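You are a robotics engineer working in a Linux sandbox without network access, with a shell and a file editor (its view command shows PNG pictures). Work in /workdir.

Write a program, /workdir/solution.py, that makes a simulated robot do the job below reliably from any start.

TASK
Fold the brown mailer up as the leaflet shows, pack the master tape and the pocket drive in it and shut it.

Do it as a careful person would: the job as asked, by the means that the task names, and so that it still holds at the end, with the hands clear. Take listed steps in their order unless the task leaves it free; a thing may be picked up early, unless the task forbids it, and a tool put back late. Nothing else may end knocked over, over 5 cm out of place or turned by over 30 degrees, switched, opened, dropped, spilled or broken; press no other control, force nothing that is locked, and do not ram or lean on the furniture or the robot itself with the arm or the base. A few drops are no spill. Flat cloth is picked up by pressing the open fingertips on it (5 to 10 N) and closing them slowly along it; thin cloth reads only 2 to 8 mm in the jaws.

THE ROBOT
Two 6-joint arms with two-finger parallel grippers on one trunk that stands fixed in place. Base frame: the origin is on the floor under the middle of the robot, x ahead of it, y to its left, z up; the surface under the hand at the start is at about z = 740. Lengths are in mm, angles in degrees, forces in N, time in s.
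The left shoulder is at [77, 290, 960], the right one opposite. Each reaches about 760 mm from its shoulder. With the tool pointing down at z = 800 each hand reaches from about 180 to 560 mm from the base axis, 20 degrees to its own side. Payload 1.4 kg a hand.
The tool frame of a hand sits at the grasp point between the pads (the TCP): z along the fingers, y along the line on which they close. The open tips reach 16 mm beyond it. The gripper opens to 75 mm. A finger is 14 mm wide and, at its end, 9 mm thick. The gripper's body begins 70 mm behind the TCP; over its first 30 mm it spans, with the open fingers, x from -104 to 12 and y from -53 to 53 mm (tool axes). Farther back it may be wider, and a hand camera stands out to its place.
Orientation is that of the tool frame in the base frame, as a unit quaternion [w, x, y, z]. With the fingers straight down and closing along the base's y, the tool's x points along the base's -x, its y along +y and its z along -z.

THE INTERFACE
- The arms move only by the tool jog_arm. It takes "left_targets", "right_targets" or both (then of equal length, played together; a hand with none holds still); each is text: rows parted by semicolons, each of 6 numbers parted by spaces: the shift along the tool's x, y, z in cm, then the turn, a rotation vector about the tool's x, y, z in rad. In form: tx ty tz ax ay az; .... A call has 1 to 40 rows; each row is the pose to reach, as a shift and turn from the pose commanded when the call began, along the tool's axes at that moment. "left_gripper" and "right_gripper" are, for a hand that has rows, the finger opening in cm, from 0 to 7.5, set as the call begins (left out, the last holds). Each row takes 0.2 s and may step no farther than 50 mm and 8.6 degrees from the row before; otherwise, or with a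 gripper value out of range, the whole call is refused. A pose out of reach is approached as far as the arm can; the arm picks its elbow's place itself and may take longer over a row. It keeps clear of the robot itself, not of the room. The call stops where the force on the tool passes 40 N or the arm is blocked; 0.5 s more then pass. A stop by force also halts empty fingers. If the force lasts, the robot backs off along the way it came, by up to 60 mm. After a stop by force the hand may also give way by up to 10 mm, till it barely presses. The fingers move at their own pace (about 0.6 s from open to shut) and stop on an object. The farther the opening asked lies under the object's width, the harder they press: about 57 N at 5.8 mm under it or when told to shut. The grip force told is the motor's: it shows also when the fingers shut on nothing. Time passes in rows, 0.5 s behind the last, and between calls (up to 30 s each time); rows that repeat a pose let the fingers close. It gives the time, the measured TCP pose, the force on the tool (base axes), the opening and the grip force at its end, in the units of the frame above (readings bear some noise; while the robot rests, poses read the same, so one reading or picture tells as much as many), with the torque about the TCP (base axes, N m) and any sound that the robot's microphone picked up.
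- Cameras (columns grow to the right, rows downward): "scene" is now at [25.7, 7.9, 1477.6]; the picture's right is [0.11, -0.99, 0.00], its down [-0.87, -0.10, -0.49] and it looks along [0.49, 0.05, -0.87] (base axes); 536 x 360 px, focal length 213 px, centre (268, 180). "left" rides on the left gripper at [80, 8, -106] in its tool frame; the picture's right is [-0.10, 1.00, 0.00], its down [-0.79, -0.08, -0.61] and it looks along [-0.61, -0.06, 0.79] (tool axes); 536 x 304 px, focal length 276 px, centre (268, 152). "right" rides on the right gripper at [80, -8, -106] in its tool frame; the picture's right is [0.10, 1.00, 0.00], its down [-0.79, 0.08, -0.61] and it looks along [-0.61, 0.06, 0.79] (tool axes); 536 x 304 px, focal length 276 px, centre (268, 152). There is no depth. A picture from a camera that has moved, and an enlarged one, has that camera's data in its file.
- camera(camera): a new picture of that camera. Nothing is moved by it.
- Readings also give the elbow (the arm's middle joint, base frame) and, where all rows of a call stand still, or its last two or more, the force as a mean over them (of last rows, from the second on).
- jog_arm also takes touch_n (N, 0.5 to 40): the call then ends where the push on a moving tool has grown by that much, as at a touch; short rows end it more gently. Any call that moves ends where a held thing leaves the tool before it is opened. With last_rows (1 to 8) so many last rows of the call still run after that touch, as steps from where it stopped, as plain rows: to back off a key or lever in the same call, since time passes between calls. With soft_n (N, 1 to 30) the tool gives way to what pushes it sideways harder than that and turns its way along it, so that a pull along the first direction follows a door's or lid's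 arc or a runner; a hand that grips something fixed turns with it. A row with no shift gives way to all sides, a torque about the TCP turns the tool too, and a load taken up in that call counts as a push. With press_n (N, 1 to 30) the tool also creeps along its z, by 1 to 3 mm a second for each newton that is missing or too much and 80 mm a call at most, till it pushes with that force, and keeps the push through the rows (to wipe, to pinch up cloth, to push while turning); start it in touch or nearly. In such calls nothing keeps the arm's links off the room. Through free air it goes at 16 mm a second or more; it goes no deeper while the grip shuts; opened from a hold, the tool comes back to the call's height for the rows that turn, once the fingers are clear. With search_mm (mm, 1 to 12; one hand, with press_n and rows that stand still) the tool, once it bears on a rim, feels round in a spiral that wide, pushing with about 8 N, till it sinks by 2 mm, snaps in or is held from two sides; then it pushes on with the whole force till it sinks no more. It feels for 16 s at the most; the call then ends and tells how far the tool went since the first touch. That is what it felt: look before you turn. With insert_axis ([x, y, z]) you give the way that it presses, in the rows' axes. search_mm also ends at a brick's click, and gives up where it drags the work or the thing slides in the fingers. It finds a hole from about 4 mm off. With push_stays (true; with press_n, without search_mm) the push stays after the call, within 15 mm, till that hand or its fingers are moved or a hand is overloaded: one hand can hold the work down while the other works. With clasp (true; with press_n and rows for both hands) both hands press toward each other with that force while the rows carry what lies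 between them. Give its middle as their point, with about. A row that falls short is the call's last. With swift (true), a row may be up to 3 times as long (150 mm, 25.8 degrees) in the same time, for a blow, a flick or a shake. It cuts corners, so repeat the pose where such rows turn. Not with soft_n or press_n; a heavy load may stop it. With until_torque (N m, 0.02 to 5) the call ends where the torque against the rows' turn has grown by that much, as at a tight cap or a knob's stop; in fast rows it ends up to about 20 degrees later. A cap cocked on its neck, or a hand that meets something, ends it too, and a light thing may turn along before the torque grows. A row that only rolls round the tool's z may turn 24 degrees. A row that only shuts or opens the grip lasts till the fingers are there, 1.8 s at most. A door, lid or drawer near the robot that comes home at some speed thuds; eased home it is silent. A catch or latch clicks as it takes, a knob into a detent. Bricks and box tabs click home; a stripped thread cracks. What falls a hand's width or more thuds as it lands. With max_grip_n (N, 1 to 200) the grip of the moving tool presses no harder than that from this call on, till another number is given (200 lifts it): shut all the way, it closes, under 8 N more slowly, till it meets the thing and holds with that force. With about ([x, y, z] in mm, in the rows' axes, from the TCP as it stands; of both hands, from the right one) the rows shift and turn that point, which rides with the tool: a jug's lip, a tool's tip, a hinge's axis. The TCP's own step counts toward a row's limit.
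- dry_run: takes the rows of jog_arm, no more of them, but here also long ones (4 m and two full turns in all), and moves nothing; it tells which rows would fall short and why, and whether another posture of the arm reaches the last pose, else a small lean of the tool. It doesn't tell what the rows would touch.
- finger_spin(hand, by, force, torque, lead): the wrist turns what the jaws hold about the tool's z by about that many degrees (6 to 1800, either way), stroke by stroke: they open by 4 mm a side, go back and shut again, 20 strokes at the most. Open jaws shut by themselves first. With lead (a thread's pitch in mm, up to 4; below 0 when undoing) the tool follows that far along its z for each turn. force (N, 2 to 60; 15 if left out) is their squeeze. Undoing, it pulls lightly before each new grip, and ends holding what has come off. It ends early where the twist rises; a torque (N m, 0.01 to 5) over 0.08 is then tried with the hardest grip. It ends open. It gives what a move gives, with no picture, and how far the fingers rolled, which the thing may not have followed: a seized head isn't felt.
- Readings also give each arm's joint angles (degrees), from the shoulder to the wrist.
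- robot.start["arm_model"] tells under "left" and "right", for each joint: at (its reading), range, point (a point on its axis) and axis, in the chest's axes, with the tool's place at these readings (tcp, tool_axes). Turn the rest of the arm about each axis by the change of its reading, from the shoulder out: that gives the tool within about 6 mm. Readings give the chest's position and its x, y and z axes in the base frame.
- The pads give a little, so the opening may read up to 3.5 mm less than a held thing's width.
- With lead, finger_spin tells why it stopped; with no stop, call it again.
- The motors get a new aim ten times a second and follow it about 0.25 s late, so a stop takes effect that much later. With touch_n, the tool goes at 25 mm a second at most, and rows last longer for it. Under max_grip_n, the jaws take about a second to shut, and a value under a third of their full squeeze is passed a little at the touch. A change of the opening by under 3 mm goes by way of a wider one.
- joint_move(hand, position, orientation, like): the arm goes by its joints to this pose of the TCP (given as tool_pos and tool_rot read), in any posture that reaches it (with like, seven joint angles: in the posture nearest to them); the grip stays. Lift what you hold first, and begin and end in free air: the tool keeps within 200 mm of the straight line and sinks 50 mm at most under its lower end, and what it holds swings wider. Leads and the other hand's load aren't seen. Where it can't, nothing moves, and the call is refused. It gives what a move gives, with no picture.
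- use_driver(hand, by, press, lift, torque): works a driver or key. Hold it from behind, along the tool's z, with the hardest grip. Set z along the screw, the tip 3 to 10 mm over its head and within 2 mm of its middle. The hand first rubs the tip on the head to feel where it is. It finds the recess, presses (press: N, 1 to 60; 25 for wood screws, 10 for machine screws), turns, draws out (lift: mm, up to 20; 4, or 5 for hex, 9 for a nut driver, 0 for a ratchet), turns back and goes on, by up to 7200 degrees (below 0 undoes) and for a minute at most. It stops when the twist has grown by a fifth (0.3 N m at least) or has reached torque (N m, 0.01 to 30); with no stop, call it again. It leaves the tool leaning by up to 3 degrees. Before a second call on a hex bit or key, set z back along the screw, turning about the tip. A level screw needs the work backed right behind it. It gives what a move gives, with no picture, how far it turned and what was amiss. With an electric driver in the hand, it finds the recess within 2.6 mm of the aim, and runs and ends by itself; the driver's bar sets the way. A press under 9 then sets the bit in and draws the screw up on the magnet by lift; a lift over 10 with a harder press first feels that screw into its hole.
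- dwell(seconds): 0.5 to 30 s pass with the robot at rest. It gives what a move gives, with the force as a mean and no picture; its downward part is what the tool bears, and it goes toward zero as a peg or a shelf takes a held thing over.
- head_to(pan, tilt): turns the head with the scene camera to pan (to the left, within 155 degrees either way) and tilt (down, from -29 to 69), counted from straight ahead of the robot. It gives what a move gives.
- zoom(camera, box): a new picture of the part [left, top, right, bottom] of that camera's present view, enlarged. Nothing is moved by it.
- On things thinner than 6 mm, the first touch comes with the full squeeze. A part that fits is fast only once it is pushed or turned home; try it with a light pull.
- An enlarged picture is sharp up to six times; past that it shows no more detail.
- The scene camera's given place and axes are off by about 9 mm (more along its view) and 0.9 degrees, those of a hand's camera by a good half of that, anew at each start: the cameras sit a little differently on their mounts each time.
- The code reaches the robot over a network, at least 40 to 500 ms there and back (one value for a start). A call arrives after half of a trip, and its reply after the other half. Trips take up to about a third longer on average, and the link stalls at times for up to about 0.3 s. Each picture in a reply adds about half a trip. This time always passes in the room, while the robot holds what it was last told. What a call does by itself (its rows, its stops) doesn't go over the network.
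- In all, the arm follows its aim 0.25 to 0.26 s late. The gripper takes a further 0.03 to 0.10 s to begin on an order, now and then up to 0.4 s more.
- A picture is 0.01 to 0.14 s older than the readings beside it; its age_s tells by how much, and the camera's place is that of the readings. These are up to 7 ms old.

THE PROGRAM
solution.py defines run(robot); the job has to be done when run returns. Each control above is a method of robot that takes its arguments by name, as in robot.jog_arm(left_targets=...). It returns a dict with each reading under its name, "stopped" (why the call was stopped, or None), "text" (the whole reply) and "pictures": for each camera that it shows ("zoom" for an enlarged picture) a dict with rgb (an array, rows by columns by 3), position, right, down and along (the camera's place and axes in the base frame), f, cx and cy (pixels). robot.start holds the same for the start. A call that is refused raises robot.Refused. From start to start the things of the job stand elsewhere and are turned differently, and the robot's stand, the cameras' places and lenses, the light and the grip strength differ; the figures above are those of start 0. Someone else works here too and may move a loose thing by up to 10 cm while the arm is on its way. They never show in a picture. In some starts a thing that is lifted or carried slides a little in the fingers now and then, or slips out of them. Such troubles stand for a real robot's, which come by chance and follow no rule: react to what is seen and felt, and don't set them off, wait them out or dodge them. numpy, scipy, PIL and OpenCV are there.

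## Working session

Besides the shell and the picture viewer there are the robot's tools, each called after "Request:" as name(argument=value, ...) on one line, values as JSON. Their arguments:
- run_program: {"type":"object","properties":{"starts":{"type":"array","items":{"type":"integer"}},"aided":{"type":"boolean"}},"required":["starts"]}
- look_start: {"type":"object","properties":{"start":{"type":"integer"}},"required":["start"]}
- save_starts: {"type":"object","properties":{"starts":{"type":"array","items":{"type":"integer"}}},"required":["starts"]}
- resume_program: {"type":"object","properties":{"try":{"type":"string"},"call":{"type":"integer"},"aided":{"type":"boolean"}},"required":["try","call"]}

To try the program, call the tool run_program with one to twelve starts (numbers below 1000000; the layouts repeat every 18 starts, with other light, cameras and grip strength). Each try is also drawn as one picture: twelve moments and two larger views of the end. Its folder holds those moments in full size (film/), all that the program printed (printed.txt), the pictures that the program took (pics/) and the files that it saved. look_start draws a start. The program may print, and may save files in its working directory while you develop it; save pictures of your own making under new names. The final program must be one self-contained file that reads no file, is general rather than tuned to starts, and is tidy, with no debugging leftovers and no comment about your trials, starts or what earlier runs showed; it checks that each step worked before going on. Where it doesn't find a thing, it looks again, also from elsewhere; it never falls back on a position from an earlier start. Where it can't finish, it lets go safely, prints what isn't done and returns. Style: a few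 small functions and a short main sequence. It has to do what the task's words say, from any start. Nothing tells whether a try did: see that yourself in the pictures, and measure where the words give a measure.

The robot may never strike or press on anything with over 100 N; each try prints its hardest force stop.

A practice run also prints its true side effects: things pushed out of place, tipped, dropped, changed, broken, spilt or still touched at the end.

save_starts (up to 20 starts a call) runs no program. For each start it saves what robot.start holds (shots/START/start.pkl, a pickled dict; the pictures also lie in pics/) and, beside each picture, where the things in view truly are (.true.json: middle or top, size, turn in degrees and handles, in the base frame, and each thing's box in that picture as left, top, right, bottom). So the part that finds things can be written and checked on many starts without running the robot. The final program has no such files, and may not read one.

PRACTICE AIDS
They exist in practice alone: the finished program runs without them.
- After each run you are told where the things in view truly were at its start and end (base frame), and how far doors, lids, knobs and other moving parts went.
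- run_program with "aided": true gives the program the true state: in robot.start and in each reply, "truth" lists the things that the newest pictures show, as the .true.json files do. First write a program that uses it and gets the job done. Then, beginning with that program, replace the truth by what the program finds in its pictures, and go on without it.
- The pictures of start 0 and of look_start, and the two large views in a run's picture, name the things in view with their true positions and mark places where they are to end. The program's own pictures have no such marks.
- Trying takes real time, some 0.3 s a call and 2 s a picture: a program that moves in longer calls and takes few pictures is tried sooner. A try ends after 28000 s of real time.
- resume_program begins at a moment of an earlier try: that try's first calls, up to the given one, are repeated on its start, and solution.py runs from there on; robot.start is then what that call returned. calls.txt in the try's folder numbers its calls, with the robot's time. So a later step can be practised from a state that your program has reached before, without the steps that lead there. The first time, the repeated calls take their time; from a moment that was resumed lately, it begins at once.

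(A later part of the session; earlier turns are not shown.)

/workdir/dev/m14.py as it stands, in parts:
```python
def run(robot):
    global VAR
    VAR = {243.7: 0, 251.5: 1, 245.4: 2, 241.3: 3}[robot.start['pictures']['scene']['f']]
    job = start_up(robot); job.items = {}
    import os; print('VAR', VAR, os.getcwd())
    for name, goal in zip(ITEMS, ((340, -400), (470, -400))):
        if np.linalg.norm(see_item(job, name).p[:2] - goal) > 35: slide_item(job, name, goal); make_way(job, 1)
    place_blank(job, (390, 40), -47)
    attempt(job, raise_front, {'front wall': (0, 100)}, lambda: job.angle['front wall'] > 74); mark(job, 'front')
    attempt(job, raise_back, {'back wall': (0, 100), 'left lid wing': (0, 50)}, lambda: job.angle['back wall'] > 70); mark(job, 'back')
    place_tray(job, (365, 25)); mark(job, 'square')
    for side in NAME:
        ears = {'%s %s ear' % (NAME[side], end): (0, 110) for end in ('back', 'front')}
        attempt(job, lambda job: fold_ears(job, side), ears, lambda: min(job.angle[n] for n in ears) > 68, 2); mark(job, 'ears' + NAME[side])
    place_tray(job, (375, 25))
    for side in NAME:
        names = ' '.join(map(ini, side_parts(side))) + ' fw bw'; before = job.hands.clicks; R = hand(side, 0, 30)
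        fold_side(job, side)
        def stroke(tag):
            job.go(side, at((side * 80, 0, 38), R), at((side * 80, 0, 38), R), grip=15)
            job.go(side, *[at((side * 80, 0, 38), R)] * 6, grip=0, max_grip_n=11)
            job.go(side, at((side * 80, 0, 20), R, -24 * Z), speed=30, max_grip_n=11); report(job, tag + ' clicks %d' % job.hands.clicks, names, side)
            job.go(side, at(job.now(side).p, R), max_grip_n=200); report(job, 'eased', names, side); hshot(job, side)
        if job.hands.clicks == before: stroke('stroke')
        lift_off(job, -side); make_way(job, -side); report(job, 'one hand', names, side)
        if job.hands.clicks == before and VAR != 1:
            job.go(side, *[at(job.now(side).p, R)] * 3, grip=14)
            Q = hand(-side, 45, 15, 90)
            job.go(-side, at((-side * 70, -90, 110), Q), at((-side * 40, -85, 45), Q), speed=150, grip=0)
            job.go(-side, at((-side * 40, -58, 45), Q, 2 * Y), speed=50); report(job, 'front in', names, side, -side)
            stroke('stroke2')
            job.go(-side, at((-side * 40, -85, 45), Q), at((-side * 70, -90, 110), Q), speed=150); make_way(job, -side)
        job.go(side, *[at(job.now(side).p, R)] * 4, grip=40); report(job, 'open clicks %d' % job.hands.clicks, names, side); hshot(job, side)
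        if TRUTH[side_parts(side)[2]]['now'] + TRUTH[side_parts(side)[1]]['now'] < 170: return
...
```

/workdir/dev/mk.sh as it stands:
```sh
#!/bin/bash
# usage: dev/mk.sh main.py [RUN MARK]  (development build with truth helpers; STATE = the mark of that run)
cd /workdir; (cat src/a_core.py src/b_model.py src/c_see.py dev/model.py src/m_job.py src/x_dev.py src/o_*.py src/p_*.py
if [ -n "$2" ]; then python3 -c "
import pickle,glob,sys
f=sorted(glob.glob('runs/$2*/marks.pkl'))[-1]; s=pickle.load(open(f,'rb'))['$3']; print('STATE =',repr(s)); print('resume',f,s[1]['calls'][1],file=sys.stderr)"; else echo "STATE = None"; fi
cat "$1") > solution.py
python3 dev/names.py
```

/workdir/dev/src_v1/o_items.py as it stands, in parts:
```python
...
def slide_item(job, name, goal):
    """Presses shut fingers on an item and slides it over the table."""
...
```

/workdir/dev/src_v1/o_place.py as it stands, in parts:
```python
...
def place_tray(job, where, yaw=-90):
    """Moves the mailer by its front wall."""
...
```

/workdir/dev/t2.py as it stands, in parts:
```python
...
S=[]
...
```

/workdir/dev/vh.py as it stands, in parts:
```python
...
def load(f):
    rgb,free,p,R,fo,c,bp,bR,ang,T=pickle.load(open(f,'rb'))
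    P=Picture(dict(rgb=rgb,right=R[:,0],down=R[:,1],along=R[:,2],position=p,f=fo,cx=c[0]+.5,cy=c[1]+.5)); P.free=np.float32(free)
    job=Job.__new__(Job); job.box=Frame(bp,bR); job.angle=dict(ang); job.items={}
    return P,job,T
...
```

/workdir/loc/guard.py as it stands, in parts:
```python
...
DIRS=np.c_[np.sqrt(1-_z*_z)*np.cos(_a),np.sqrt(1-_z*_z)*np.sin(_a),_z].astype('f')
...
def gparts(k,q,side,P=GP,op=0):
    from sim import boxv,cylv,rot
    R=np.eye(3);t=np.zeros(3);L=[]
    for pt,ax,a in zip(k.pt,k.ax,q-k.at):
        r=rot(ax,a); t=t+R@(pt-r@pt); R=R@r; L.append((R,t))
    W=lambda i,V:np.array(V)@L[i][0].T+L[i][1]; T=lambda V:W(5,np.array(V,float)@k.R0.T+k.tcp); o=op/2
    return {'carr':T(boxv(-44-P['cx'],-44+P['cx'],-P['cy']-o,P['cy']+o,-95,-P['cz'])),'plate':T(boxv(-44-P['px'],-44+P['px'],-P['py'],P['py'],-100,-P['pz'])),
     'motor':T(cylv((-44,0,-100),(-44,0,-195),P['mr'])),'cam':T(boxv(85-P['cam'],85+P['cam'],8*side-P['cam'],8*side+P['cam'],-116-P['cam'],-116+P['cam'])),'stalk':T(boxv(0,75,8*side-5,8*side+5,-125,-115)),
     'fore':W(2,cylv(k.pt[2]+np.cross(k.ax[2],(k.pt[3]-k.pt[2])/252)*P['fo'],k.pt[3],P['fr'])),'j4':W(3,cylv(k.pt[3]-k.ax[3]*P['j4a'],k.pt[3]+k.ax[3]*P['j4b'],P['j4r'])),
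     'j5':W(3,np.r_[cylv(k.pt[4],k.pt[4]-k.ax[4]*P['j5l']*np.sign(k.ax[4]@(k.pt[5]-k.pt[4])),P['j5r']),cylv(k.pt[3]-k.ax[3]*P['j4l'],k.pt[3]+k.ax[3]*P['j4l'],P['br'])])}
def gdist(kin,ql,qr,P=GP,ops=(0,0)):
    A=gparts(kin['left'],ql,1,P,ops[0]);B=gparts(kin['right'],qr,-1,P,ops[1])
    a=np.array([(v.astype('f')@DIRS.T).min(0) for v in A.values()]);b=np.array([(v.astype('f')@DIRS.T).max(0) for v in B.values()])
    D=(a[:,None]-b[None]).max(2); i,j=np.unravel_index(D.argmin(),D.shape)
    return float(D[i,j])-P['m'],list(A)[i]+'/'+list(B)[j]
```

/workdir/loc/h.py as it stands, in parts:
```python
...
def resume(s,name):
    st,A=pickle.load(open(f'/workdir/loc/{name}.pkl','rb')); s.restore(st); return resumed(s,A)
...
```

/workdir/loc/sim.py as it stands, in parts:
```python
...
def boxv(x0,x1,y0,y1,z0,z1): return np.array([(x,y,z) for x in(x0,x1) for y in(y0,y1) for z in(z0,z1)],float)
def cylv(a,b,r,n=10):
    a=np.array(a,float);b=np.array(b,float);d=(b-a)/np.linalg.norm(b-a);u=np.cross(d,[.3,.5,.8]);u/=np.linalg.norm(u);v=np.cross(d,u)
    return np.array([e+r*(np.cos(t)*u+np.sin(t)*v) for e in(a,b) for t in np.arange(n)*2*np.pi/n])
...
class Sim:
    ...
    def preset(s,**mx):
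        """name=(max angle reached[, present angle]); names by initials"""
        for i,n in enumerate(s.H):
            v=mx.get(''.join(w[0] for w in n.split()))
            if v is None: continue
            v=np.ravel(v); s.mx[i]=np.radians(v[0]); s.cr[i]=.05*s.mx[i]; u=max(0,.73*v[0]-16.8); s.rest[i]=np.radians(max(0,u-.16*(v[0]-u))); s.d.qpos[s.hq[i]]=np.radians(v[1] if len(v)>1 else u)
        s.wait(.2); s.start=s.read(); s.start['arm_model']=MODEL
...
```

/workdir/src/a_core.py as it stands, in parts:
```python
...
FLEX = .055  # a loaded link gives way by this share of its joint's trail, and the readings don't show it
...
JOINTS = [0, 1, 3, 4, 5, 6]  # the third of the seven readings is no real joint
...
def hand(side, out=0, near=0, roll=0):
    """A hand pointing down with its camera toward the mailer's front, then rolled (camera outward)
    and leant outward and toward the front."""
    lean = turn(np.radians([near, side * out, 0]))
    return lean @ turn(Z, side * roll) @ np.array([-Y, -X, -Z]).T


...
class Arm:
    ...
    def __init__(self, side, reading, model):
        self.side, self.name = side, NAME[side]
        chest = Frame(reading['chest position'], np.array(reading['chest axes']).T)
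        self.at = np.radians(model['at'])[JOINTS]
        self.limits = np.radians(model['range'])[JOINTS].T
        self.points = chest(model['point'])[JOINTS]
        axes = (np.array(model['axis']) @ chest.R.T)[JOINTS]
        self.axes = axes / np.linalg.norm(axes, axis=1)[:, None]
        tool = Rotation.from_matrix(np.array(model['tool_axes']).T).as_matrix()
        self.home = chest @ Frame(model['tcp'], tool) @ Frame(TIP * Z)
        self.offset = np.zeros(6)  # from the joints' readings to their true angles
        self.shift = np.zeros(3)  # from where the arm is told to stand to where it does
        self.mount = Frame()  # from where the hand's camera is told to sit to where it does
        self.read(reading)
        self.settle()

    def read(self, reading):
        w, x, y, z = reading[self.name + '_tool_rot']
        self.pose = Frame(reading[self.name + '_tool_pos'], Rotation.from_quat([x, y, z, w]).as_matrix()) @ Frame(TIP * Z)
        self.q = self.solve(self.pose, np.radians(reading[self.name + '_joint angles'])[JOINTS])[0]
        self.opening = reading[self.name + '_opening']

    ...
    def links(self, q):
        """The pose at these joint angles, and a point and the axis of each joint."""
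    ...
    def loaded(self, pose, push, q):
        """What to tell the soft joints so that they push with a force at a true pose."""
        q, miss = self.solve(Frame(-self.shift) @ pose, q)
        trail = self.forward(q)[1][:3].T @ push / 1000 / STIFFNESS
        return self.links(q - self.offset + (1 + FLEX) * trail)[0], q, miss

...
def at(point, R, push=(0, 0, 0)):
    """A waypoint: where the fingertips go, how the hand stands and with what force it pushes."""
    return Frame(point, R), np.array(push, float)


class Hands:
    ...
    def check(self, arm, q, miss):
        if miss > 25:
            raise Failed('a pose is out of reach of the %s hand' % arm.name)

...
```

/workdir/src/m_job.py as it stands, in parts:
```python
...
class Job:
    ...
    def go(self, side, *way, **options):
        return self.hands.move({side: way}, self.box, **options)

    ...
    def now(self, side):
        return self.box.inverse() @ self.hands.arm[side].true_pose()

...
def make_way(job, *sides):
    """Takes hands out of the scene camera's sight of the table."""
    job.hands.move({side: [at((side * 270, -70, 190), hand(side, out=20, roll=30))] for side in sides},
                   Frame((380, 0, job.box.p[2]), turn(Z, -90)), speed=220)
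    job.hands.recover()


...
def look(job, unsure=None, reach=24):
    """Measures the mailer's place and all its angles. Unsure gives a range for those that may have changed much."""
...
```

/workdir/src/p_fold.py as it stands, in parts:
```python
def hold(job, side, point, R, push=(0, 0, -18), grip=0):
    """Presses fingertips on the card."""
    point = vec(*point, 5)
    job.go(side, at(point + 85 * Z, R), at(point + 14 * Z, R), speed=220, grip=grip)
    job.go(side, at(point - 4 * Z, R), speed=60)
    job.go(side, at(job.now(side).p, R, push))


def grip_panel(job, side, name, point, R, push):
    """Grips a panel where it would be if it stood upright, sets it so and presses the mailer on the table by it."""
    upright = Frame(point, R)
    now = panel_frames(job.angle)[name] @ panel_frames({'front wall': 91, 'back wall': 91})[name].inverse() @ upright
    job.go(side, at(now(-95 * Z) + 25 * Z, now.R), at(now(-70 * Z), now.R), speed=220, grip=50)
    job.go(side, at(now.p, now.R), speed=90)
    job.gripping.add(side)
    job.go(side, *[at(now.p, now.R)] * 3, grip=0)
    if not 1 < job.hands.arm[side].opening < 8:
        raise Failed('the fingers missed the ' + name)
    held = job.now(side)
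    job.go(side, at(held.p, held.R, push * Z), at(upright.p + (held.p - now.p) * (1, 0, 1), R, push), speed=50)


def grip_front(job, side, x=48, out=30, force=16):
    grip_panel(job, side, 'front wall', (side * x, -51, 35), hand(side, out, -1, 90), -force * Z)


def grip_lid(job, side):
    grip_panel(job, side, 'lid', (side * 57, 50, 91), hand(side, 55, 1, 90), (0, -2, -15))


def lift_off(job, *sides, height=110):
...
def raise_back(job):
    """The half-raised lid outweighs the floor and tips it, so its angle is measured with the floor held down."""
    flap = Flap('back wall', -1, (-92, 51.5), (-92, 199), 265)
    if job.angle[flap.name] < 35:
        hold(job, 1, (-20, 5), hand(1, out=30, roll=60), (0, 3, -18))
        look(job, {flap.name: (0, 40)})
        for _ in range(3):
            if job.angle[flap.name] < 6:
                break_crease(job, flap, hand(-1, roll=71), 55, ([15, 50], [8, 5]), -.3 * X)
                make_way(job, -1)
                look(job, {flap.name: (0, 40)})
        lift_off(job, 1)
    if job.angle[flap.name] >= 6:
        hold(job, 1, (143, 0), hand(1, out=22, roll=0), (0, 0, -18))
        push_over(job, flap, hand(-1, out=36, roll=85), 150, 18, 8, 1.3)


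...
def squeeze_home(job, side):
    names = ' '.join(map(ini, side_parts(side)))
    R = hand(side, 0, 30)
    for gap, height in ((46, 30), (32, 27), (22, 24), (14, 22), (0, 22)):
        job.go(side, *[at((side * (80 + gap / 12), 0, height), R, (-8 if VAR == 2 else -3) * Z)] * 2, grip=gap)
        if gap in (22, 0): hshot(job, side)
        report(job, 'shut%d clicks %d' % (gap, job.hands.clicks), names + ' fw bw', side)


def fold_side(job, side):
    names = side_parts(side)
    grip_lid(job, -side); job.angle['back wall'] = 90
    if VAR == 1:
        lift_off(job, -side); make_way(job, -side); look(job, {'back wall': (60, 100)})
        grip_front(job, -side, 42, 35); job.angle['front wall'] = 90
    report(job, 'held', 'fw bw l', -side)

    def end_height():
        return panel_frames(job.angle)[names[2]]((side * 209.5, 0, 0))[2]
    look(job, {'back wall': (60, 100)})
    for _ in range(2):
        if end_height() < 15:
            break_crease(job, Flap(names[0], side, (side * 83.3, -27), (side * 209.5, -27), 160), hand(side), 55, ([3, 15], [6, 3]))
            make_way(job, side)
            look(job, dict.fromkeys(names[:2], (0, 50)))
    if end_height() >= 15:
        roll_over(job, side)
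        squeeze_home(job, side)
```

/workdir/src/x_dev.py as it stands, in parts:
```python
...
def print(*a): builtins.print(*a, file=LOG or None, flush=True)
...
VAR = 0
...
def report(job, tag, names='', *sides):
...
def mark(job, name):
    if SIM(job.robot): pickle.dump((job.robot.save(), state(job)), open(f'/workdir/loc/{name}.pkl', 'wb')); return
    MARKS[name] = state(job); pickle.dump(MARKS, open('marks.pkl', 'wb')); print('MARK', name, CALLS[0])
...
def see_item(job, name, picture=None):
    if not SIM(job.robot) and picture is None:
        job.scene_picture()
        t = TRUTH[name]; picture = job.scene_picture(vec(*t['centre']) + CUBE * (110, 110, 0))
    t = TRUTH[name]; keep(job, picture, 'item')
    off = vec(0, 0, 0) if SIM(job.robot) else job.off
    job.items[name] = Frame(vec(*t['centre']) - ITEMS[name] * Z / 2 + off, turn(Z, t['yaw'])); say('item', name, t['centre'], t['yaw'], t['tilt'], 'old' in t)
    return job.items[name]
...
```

```bash
cd /workdir; cat > loc/g4.py <<'E'
import sys; sys.path.insert(0,'/workdir/loc')
import pickle,numpy as np, sim, guard
from scipy.optimize import least_squares
rows=pickle.load(open('/workdir/loc/body.pkl','rb')); D=guard.DIRS; D=np.r_[D,np.eye(3),-np.eye(3)].astype('f')
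A=np.array([[(v.astype('f')@D.T).min(0) for n,v in P.items()] for *_,P in rows]); names=list(rows[0][4])
def bodies(p): return [sim.boxv(-100,p[0],-p[1],p[1],p[2],p[3]),sim.boxv(-100,p[4],-p[5],p[5],700,p[6])]+[sim.cylv((77,s*290,870),(77,s*290,p[8]),p[7],16) for s in(1,-1)]
def dist(p):
    B=np.array([(v@D.T).max(0) for v in bodies(p)]); return (A[:,:,None]-B[None,None]).max(3)
r=least_squares(lambda p:dist(p).min((1,2)),[158,400,780,875,50,60,1400,60,1020],loss='soft_l1',f_scale=5,diff_step=.004)
print(r.x.round(),np.abs(r.fun).mean()); d=dist(r.x)
for i,row in enumerate(rows):
    j,k=np.unravel_index(d[i].argmin(),d[i].shape)
    if abs(d[i].min())>12: print(row[0],np.round(row[1:4]),names[j],k,round(d[i].min()))
E
python3 loc/g4.py
```

```text
[ 159.  317.  794.  878.   59.   60. 1400.   59.  965.] 7.264404705491667
1 [ 306. -101.  695.] j5 0 -18
-1 [244. 196. 853.] cam 2 -20
1 [202. -15. 855.] cam 1 -16
-1 [320. 157. 723.] j5 0 -12
-1 [202. 138. 832.] cam 2 28
1 [208. -64. 813.] cam 0 25
-1 [244. 119. 828.] cam 0 19
-1 [194. 148. 809.] carr 0 33
1 [258. -42. 743.] cam 0 -15
1 [216. -24. 858.] j4 1 16
-1 [230. 113. 836.] cam 0 14
1 [ 230. -143.  801.] plate 0 15
-1 [216. 192. 800.] plate 0 30
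1 [314.   6. 699.] j4 0 -20
-1 [208. 159. 847.] cam 0 12
1 [ 222. -132.  832.] plate 0 48
-1 [362. 195. 724.] j5 0 -18
1 [ 376. -171.  698.] j4 0 -17
```

```bash
cd /workdir; python3 - <<'E'
p='src/a_core.py'; s=open(p).read()
s=s.replace("        return self.links(q - self.offset + (1 + FLEX) * trail)[0], q, miss","        return self.links(np.clip(q - self.offset + (1 + FLEX) * trail, *self.limits))[0], q, miss")
s=s.replace("self.limits = np.radians(model['range'])[JOINTS].T","self.limits = np.radians(np.add(model['range'], (.5, -.5)))[JOINTS].T")
s=s.replace("if miss > 25:","if miss > 60:")
open(p,'w').write(s)
p='loc/guard.py'; s=open(p).read()
s=s.replace("    return float(D[i,j])-P['m'],list(A)[i]+'/'+list(B)[j]","""    from sim import boxv
    best=(float(D[i,j])-P['m'],list(A)[i]+'/'+list(B)[j]); D2=np.r_[DIRS,np.eye(3),-np.eye(3)].astype('f'); bd=(boxv(-100,159,-320,320,794,878)@D2.T).max(0)
    for h,S in(('L',A),('R',B)):
        for n,v in S.items(): best=min(best,(float(((v.astype('f')@D2.T).min(0)-bd).max()),h+n+'/body'))
    return best""")
open(p,'w').write(s)
p='src/p_fold.py'; s=open(p).read()
s=s.replace("hold(job, 1, (143, 0), hand(1, out=22, roll=0), (0, 0, -18))","hold(job, 1, (141, 0), hand(1, out=25, near=12), (0, 0, -18))").replace("roll=85), 150, 18, 8, 1.3)","roll=85), 145, 18, 7, 1.3)")
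s=s.replace("""    held = job.now(side)
    job.go(side, at(held.p, held.R, push * Z), at(upright.p + (held.p - now.p) * (1, 0, 1), R, push), speed=50)""","""    job.go(side, at(upright.p + (job.now(side).p - now.p) * (1, 0, 1), R, -force * Z / 2), speed=50)
    job.go(side, at(job.now(side).p, R, -force * Z))""")
s=s.replace("point, R, push):\n    \"\"\"Grips a panel","point, R, force):\n    \"\"\"Grips a panel").replace("hand(side, out, -1, 90), -force * Z)","hand(side, out, -1, 90), force)").replace("hand(side, 55, 1, 90), (0, -2, -15))","hand(side, 55, 5, 90), 15)")
s=s.replace("""    if VAR == 1:
        lift_off(job, -side); make_way(job, -side); look(job, {'back wall': (60, 100)})
        grip_front(job, -side, 42, 35); job.angle['front wall'] = 90
""","")
s=s.replace("R, (-8 if VAR == 2 else -3) * Z)","R, (-3, -7, 0)[VAR] * Z)")
open(p,'w').write(s)
p='dev/m14.py'; s=open(p).read()
s=s.replace("        if np.linalg.norm(see_item(job, name).p[:2] - goal) > 35: slide_item(job, name, goal); make_way(job, 1)","        for _ in range(2):\n            if np.linalg.norm(see_item(job, name).p[:2] - goal) < 35: break\n            slide_item(job, name, goal); make_way(job, 1)")
s=s.replace("max_grip_n=11","max_grip_n=5").replace("-24 * Z","-13 * Z").replace("at((side * 80, 0, 20), R, -13","at((side * 80, 0, 24), R, -13").replace(" and VAR != 1:",":").replace("place_tray(job, (365, 25))","place_tray(job, (378, 25))").replace("    place_tray(job, (375, 25))\n","")
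s=s.replace("> 70); mark(job, 'back')","> 66); mark(job, 'back')")
open(p,'w').write(s)
E
cat > loc/a1.py <<'E'
def run(s):
    job=resume(s,'ears'); s.auto=1; s.preset(row=45,rwt=25,riw=20,fw=(146,86)); look(job); side=1
    fold_side(job,1); R=hand(1,0,30); names='row rwt riw fw bw'
    job.go(side, at((side * 80, 0, 38), R), at((side * 80, 0, 38), R), grip=15)
    job.go(side, *[at((side * 80, 0, 38), R)] * 6, grip=0, max_grip_n=5)
    job.go(side, at((side * 80, 0, 24), R, -13 * Z), speed=30, max_grip_n=5); report(job, 'stroke', names, side)
E
V="[(25,25,(0,20,80),560)]" python3 loc/t2.py loc/a1.py 2>&1| cut -c1-250; dev/mk.sh dev/m14.py
```

```text
look      #6 fit 1.00 box [380.  22. 740.] -90.0 err [0. 0.] 0.0 tilt 0 fw=86(86) bw=69(69) rfe=100(100) rbe=78(78) row=15(15) lfe=100(100) lbe=78(78) llw=23(23)
held      #11 t=16 box [379  16 744] -88/2 fw=83 bw=89 l=4 L [-61.7  47.6  89.1] F [  0.9   0.5 -15.3] op 2.9 NEAR L.body|llw:6 L.body|tf:10 L.f|l L.f|llw L.f|tf
look      #12 fit 1.00 box [378.9  16.4 740. ] -87.5 err [0. 0.] 0.0 tilt 2 fw=83(83) bw=89(89) l=4(4) rfe=99(99) rbe=77(77) row=11(11) lfe=99(99) lbe=77(77)
roll 37 23 #14 t=20 box [375  18 744] -88/1 row=32 rwt=17 riw=12 fw=83 bw=87 R [206.8 -16.9  69.7] F [-1.9  0.8 -1.3] op 61.9 NEAR L.body|llw:5 L.body|tf:8 L.f|l L.f|llw L.f|tf R.f|riw
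roll 76 23 #15 t=22 box [376  18 742] -87/0 row=77 rwt=13 riw=9 fw=83 bw=88 R [129.3  -2.5  98.9] F [-1.3  1.1 -1.2] op 61.9 NEAR L.body|llw:5 L.body|tf:9 L.f|l L.f|llw L.f|tf R.f|riw
roll 90 55 #16 t=24 box [375  19 742] -88/0 row=90 rwt=32 riw=18 fw=83 bw=89 R [90.   0.  84.3] F [-3.2  2.2 -6.2] op 61.9 NEAR L.body|llw:5 L.body|tf:11 L.f|l L.f|llw L.f|tf R.f|riw R.f|tf
roll 90 103 #17 t=25 box [382  21 744] -84/3 row=87 rwt=56 riw=18 fw=83 bw=84 R [81.3 26.1 76.5] F [ -3.7   3.  -13.4] op 61.7 NEAR L.body|llw:5 L.body|tf:11 L.f|l L.f|llw L.f|tf R.f|riw R.f|tf
roll 90 152 #18 t=26 box [386  25 752] -82/12 row=78 rwt=79 riw=27 fw=83 bw=80 R [83.3 39.  70.3] F [  0.3   3.8 -16.5] op 61.7 NEAR L.body|llw:5 L.body|tf:8 L.f|l L.f|llw L.f|tf R.f|riw R.f|tf
shut46 clicks 0 #19 t=27 box [386  25 751] -82/11 row=78 rwt=79 riw=27 fw=83 bw=80 R [75.7 40.3 70.8] F [ -1.3   2.4 -14.5] op 45.7 NEAR L.body|llw:5 L.body|tf:8 L.f|l L.f|llw L.f|tf R.body|tf:11 R.f|riw R.f|tf
shut32 clicks 0 #20 t=28 box [386  26 751] -82/10 row=79 rwt=75 riw=33 fw=83 bw=80 R [70.9 40.6 70.9] F [ -1.8   3.3 -16. ] op 32.3 NEAR L.body|llw:5 L.body|tf:8 L.f|l L.f|llw L.f|tf R.body|tf:8 R.f|riw R.f|row R.f|rwt R.f|tf
shut22 clicks 0 #21 t=29 box [385  26 748] -82/7 row=85 rwt=64 riw=50 fw=84 bw=77 R [68.1 36.7 69. ] F [ -2.2   5.2 -18.3] op 23.1 NEAR L.body|llw:5 L.body|tf:7 L.f|l L.f|llw L.f|tf R.body|tf:6 R.f|riw R.f|row R.f|rwt R.f|tf
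shut14 clicks 0 #22 t=30 box [385  27 742] -83/0 row=90 rwt=65 riw=77 fw=85 bw=74 R [66.2 27.9 61.7] F [ -2.2   5.8 -18.7] op 15.2 NEAR L.body|llw:5 L.body|tf:7 L.f|l L.f|llw L.f|tf R.body|tf:6 R.f|riw R.f|row R.f|rwt R.f|tf
shut0 clicks 0 #23 t=31 box [385  27 742] -83/0 row=90 rwt=51 riw=116 fw=85 bw=75 R [68.3 28.  61.1] F [ -2.5   5.7 -18.7] op 10.0 NEAR L.body|llw:5 L.body|tf:7 L.f|l L.f|llw L.f|tf R.body|tf:6 R.f|riw R.f|row R.f|rwt R.f|tf
stroke    #26 t=35 box [383  28 742] -84/0 row=89 rwt=57 riw=106 fw=85 bw=74 R [65.5 23.  42. ] F [  0.   -0.4 -15.7] op 17.3 NEAR L.body|llw:5 L.body|tf:7 L.f|l L.f|llw L.f|tf R.body|tf:5 R.f|riw R.f|row R.f|rwt R.f|tf
undefined: none
```

```bash
cd /workdir; ls; wc -l src/*.py dev/m14.py
```

```text
dev
loc
pics
runs
shots
solution.py
src
start0
  249 src/a_core.py
   92 src/b_model.py
  160 src/c_see.py
  214 src/m_job.py
   61 src/o_items.py
   69 src/o_place.py
  237 src/p_fold.py
  112 src/x_dev.py
   40 dev/m14.py
 1234 total
```

```bash
cd /workdir; cat src/a_core.py src/b_model.py
```

```text
"""Fold the brown mailer, pack the master tape and the pocket drive, and shut it.

Lengths are in mm, angles in degrees and forces in N. The mailer's frame has its origin on the table
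under the middle of its floor, X along its length, Y toward the lid and Z up. A side is +1 (right) or -1.
"""
import re

import cv2
import numpy as np
from scipy.spatial.transform import Rotation

X, Y, Z = np.eye(3)
NAME = {1: 'right', -1: 'left'}
STIFFNESS = np.array([80, 80, 80, 10, 10, 10.])  # of the joints, N m per rad
FLEX = .055  # a loaded link gives way by this share of its joint's trail, and the readings don't show it
CUBE = np.mgrid[-1:2:2, -1:2:2, -1:2:2].reshape(3, -1).T
JOINTS = [0, 1, 3, 4, 5, 6]  # the third of the seven readings is no real joint
TIP = 16.  # the fingertips lie this far beyond the TCP


class Failed(Exception):
    """A step did not work and can't be put right."""


def vec(*values):
    return np.array(values, float)


def turn(axis, degrees=None):
    """The rotation about an axis, or the one given by a rotation vector in rad."""
    axis = np.asarray(axis, float)
    return cv2.Rodrigues(axis if degrees is None else axis * np.radians(degrees))[0]


def rotvec(R):
    return Rotation.from_matrix(R).as_rotvec()


def wrap(degrees):
    return (degrees + 180) % 360 - 180


def sin(degrees):
    return np.sin(np.radians(degrees))


def cos(degrees):
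    return np.cos(np.radians(degrees))


def hand(side, out=0, near=0, roll=0):
    """A hand pointing down with its camera toward the mailer's front, then rolled (camera outward)
    and leant outward and toward the front."""
    lean = turn(np.radians([near, side * out, 0]))
    return lean @ turn(Z, side * roll) @ np.array([-Y, -X, -Z]).T


class Frame:
    """A place and a rotation."""

    def __init__(self, p=(0, 0, 0), R=np.eye(3)):
        self.p, self.R = np.array(p, float), np.array(R, float)

    def __call__(self, points):
        return np.asarray(points, float) @ self.R.T + self.p

    def __matmul__(self, other):
        return Frame(self(other.p), self.R @ other.R)

    def inverse(self):
        return Frame(-self.R.T @ self.p, self.R.T)

    def toward(self, other, share):
        return Frame(self.p + (other.p - self.p) * share, self.R @ turn(rotvec(self.R.T @ other.R) * share))

    def gap(self, other):
        return np.linalg.norm(self.p - other.p), np.degrees(np.linalg.norm(rotvec(self.R.T @ other.R)))

    @property
    def yaw(self):
        return np.degrees(np.arctan2(self.R[1, 0], self.R[0, 0]))


class Arm:
    """One arm's kinematics. Its poses are those of the point between the fingertips."""

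    def __init__(self, side, reading, model):
        self.side, self.name = side, NAME[side]
        chest = Frame(reading['chest position'], np.array(reading['chest axes']).T)
        self.at = np.radians(model['at'])[JOINTS]
        self.limits = np.radians(np.add(model['range'], (.5, -.5)))[JOINTS].T
        self.points = chest(model['point'])[JOINTS]
        axes = (np.array(model['axis']) @ chest.R.T)[JOINTS]
        self.axes = axes / np.linalg.norm(axes, axis=1)[:, None]
        tool = Rotation.from_matrix(np.array(model['tool_axes']).T).as_matrix()
        self.home = chest @ Frame(model['tcp'], tool) @ Frame(TIP * Z)
        self.offset = np.zeros(6)  # from the joints' readings to their true angles
        self.shift = np.zeros(3)  # from where the arm is told to stand to where it does
        self.mount = Frame()  # from where the hand's camera is told to sit to where it does
        self.read(reading)
        self.settle()

    def read(self, reading):
        w, x, y, z = reading[self.name + '_tool_rot']
        self.pose = Frame(reading[self.name + '_tool_pos'], Rotation.from_quat([x, y, z, w]).as_matrix()) @ Frame(TIP * Z)
        self.q = self.solve(self.pose, np.radians(reading[self.name + '_joint angles'])[JOINTS])[0]
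        self.opening = reading[self.name + '_opening']

    def settle(self):
        """Takes the present pose as what the motors were last told."""
        self.sent = self.pose
        self.aim, self.push = self.true_pose(), np.zeros(3)

    def links(self, q):
        """The pose at these joint angles, and a point and the axis of each joint."""
        link, points, axes = Frame(), [], []
        for point, axis, angle in zip(self.points, self.axes, q - self.at):
            points.append(link(point))
            axes.append(link.R @ axis)
            R = turn(axis * angle)
            link = link @ Frame(point - R @ point, R)
        return link @ self.home, np.array(points), np.array(axes)

    def forward(self, q):
        """The pose and the Jacobian at these joint angles."""
        pose, points, axes = self.links(q)
        return pose, np.vstack([np.cross(axes, pose.p - points).T, axes.T])

    def solve(self, pose, q):
        """The joint angles near q for a pose, and by how much they miss it."""
        weight = vec(1, 1, 1, 200, 200, 200)
        for _ in range(40):
            now, J = self.forward(q)
            miss = weight * np.r_[pose.p - now.p, rotvec(pose.R @ now.R.T)]
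            if np.linalg.norm(miss) < .05:
                break
            J = J * weight[:, None]
            step = np.linalg.solve(J.T @ J + 25 * np.eye(6), J.T @ miss)
            q = np.clip(q + step * min(1, .5 / np.abs(step).max()), *self.limits)
        return q, np.linalg.norm(miss)

    def loaded(self, pose, push, q):
        """What to tell the soft joints so that they push with a force at a true pose."""
        q, miss = self.solve(Frame(-self.shift) @ pose, q)
        trail = self.forward(q)[1][:3].T @ push / 1000 / STIFFNESS
        return self.links(np.clip(q - self.offset + (1 + FLEX) * trail, *self.limits))[0], q, miss

    def trail(self):
        return self.solve(self.sent, self.q)[0] - self.q

    def force(self):
        """The force with which the fingertips push, from how far the joints trail."""
        weight = vec(1, 1, 1, 6, 6, 6)
        lever = self.forward(self.q)[1][:3].T * weight[:, None] / 1000
        return np.linalg.lstsq(lever, STIFFNESS * self.trail() * weight, rcond=None)[0]

    def true_pose(self):
        return Frame(self.shift) @ self.links(self.q + self.offset - FLEX * self.trail())[0]

    def fingers(self):
        """Points whose hulls cover the fingers and the palm."""
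        pose = self.true_pose()
        corners = (7, -6, 8), (7, 8, 8), (-12, -6, 6), (-12, 8, 6), (16, -6, -75), (16, 32, -75), (-70, -6, -60), (-70, 32, -60)
        return [pose([(x, side * (self.opening / 2 + y), z) for x, y, z in corners]) for side in NAME] \
            + [pose((-45, 0, -88) + CUBE * (60, 75, 12))]

    def parts(self):
        """Points whose hulls cover the whole arm."""
        pose, joints = self.true_pose(), self.links(self.q + self.offset)[1] + self.shift
        rods = [(joints[1], joints[2], 48), (joints[2], joints[3], 40), (joints[3], joints[4], 48),
                (joints[4], pose((-44, 0, -120)), 36), (pose((0, 0, -135)), pose((85, 0, -128)), 18)]
        return self.fingers() + [np.r_[a + CUBE * radius, b + CUBE * radius] for a, b, radius in rods]


def at(point, R, push=(0, 0, 0)):
    """A waypoint: where the fingertips go, how the hand stands and with what force it pushes."""
    return Frame(point, R), np.array(push, float)


class Hands:
    """Moves both arms along waypoints."""

    def __init__(self, robot):
        self.robot = robot
        self.arm = {side: Arm(side, robot.start, robot.start['arm_model'][name]) for side, name in NAME.items()}
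        self.clicks = 0
        self.lost = True  # whether the motors' aim may differ from what they were last told

    def note(self, reply):
        if 'left_tool_pos' in reply:
            for arm in self.arm.values():
                arm.read(reply)
        self.clicks += 'click' in reply['text']
        return reply

    def plan(self, arm, way, frame, speed):
        """Rows (told pose, meant pose, force) through the waypoints."""
        rows, q, last, last_push, told = [], arm.q, arm.aim, arm.push, arm.sent
        for pose, push in way:
            pose, push = frame @ pose, frame.R @ push
            shift, angle = last.gap(pose)
            count = max(shift / (speed / 5), angle / 6.5, np.linalg.norm(push - last_push) / 5, .1)
            for share in np.linspace(0, 1, int(np.ceil(count)) + 1)[1:]:
                meant, force = last.toward(pose, share), last_push + (push - last_push) * share
                before, (target, q, miss) = q, arm.loaded(meant, force, q)
                self.check(arm, q, miss)
                shift, angle = told.gap(target)
                parts = int(max(shift / 42, angle / 8, np.abs(q - before).max() / .16)) + 1
                rows += [(told.toward(target, (i + 1) / parts), meant, force) for i in range(parts)]
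                told = target
            last, last_push = pose, push
        return rows

    def check(self, arm, q, miss):
        if miss > 60:
            raise Failed('a pose is out of reach of the %s hand' % arm.name)

    def move(self, ways, frame=Frame(), speed=100, grip=None, **options):
        """Takes the hands through their waypoints together."""
        rows = {side: self.plan(self.arm[side], way, frame, speed) for side, way in ways.items()}
        count = max(len(r) for r in rows.values())
        rows = {side: [r[i * len(r) // count] for i in range(count)] for side, r in rows.items()}
        for first in range(0, count, 40):
            call = dict(options)
            for side in rows:
                arm = self.arm[side]
                steps = [(arm.sent @ Frame(-TIP * Z)).inverse() @ row[0] @ Frame(-TIP * Z) for row in rows[side][first:first + 40]]
                call[arm.name + '_targets'] = '; '.join('%.3f %.3f %.3f %.5f %.5f %.5f' % (*s.p / 10, *rotvec(s.R)) for s in steps)
                if grip is not None:
                    call[arm.name + '_gripper'] = float(np.clip(grip, 0, 75)) / 10
            reply = self.note(self.robot.jog_arm(**call))
            short = max(map(float, re.findall(r'short by ([\d.]+) mm', reply['text'])), default=0)
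            self.lost |= bool(reply['stopped']) or short > 0
            if reply['stopped'] or short > 6:
                for arm in self.arm.values():
                    arm.settle()
                raise Failed('a move was cut short')
            for side in rows:
                arm = self.arm[side]
                arm.sent, arm.aim, arm.push = rows[side][first:first + 40][-1]

    def recover(self):
        """Tells both arms anew where to be, in the base frame. They must be in free air."""
        for arm in self.arm.values() if self.lost else ():
            tcp = arm.sent @ Frame(-TIP * Z)
            x, y, z, w = Rotation.from_matrix(tcp.R).as_quat().tolist()
            like = np.insert(np.degrees(arm.q), 2, 0).tolist()
            self.note(self.robot.joint_move(hand=arm.name, position=tcp.p.tolist(), orientation=[w, x, y, z], like=like))
        self.lost = False


def flip(points, sx=1, sy=1):
    return [(x * sx, y * sy) for x, y in points]


def whole(half):
    return half + flip(half, -1)[::-1]


def blank():
    """Each panel of the mailer: its parent, a point of its crease, the crease's axis and its flat outline."""
    ear = [(80, 55), (123, 55), (127, 59), (127, 94), (102, 109), (80, 110.4)]
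    wing = [(72, 115), (79, 116), (90, 120.5), (99, 126.5), (107, 134), (116, 145), (124, 157), (124, 187.5), (72, 205.5)]
    notch = [(11 * cos(a), 11 * sin(a) - 112.3) for a in (0, 30, 60, 90)]
    panels = {'floor': (None, (0, 0), X, whole([(80, -51.5), (83.3, -51.5), (83.3, 51.5), (80, 51.5)])),
              'front wall': ('floor', (0, -51.5), -X, whole([(80, -51.5), (80, -112.3)] + notch)),
              'back wall': ('floor', (0, 51.5), X, whole([(80, 51.5), (80, 112.3)])),
              'lid': ('back wall', (0, 112.3), X, whole([(72, 112.3), (72, 212.3)])),
              'tuck flap': ('lid', (0, 212.3), X, whole([(67.5, 212.3), (67.5, 251), (65.5, 259), (60, 265), (52, 267)]))}
    for side, name in NAME.items():
        for part, parent, outline in (
                ('front ear', 'front wall', flip(ear, 1, -1)), ('back ear', 'back wall', ear), ('lid wing', 'lid', wing),
                ('outer wall', 'floor', [(83.3, -51.5), (89, -53), (144.3, -53), (144.3, 53), (89, 53), (83.3, 51.5)]),
                ('wall top', name + ' outer wall', [(144.3, -49), (151.1, -49), (151.1, 49), (144.3, 49)]),
                ('inner wall', name + ' wall top', [(151.1, -49), (209.5, -45.5), (209.5, 45.5), (151.1, 49)])):
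            panels[name + ' ' + part] = (parent, (side * outline[0][0], 0), -side * Y, flip(outline, side))
    return panels


PANELS = blank()
SLOTS = [flip([(74, -11), (78.5, -11), (78.5, 11), (74, 11)], side) for side in NAME]
GRID = vec(220, 120)  # the flat blank is drawn in half millimetres from this far left and in front of the origin


def draw_blank():
    labels = np.full((800, 880), -1, np.int16)
    for label, outline in [*enumerate(p[3] for p in PANELS.values()), *((-1, slot) for slot in SLOTS)]:
        cv2.fillPoly(labels, [np.int32((outline + GRID) * 32)], label, shift=4)
    return labels


LABELS = draw_blank()


def panel_at(flat):
    """The number of the panel at each point of the flat blank, or -1."""
    u, v = np.clip(np.nan_to_num((flat[..., :2] + GRID) * 2 + .5), 0, (879, 799)).astype(int).T
    return LABELS[v, u].T


def along_outline(outline, step):
    """Points along an outline, with their outward normals."""
    outline = np.array(outline, float)
    outline = outline if cv2.contourArea(np.float32(outline), True) > 0 else outline[::-1]
    for a, b in zip(outline, np.roll(outline, -1, axis=0)):
        length = np.linalg.norm(b - a)
        count = round(length / step)
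        for i in range(count):
            yield vec(*(a + (b - a) * (i + .5) / count), 0), vec(b[1] - a[1], a[0] - b[0], 0) / length


def panel_edges():
    """Points round the panels: their panels, places, outward normals and the panels beyond them (-1 at a cut edge)."""
    edges = [(i, p, n, panel_at(p + 1.2 * n)) for i, panel in enumerate(PANELS.values()) for p, n in along_outline(panel[3], 4)]
    edges += [(0, p, -n, -1) for slot in SLOTS for p, n in along_outline(slot, 2.2)]
    return [np.array(column) for column in zip(*edges)]


EDGE_PANEL, EDGE_POINT, EDGE_NORMAL, EDGE_BEYOND = panel_edges()
CUT = EDGE_BEYOND < 0


def panel_frames(angle):
    """For each panel, the frame that takes its flat middle plane to its place in the folded mailer."""
    frames = {None: Frame(1.5 * Z)}
    for name, (parent, point, axis, _) in PANELS.items():
        R, point = turn(axis, angle.get(name, 0)), vec(*point, 0)
        frames[name] = frames[parent] @ Frame(point - R @ point, R)
    return {name: frames[name] for name in PANELS}


def hidden(points, eye, frames):
    """Which of the points a panel hides from the eye."""
    behind = np.zeros(len(points), bool)
    for label, frame in enumerate(frames):
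        start, end = frame.inverse()(eye), frame.inverse()(points)
        for height in (-1.2, 1.2):
            share = (start[2] - height) / (start[2] - end[:, 2] + 1e-9)
            behind |= (share > 0) & (share < 1) & (panel_at(start + share[:, None] * (end - start)) == label) \
                & ((1 - share) * np.linalg.norm(end - start, axis=1) > 1.5)
    return behind
```

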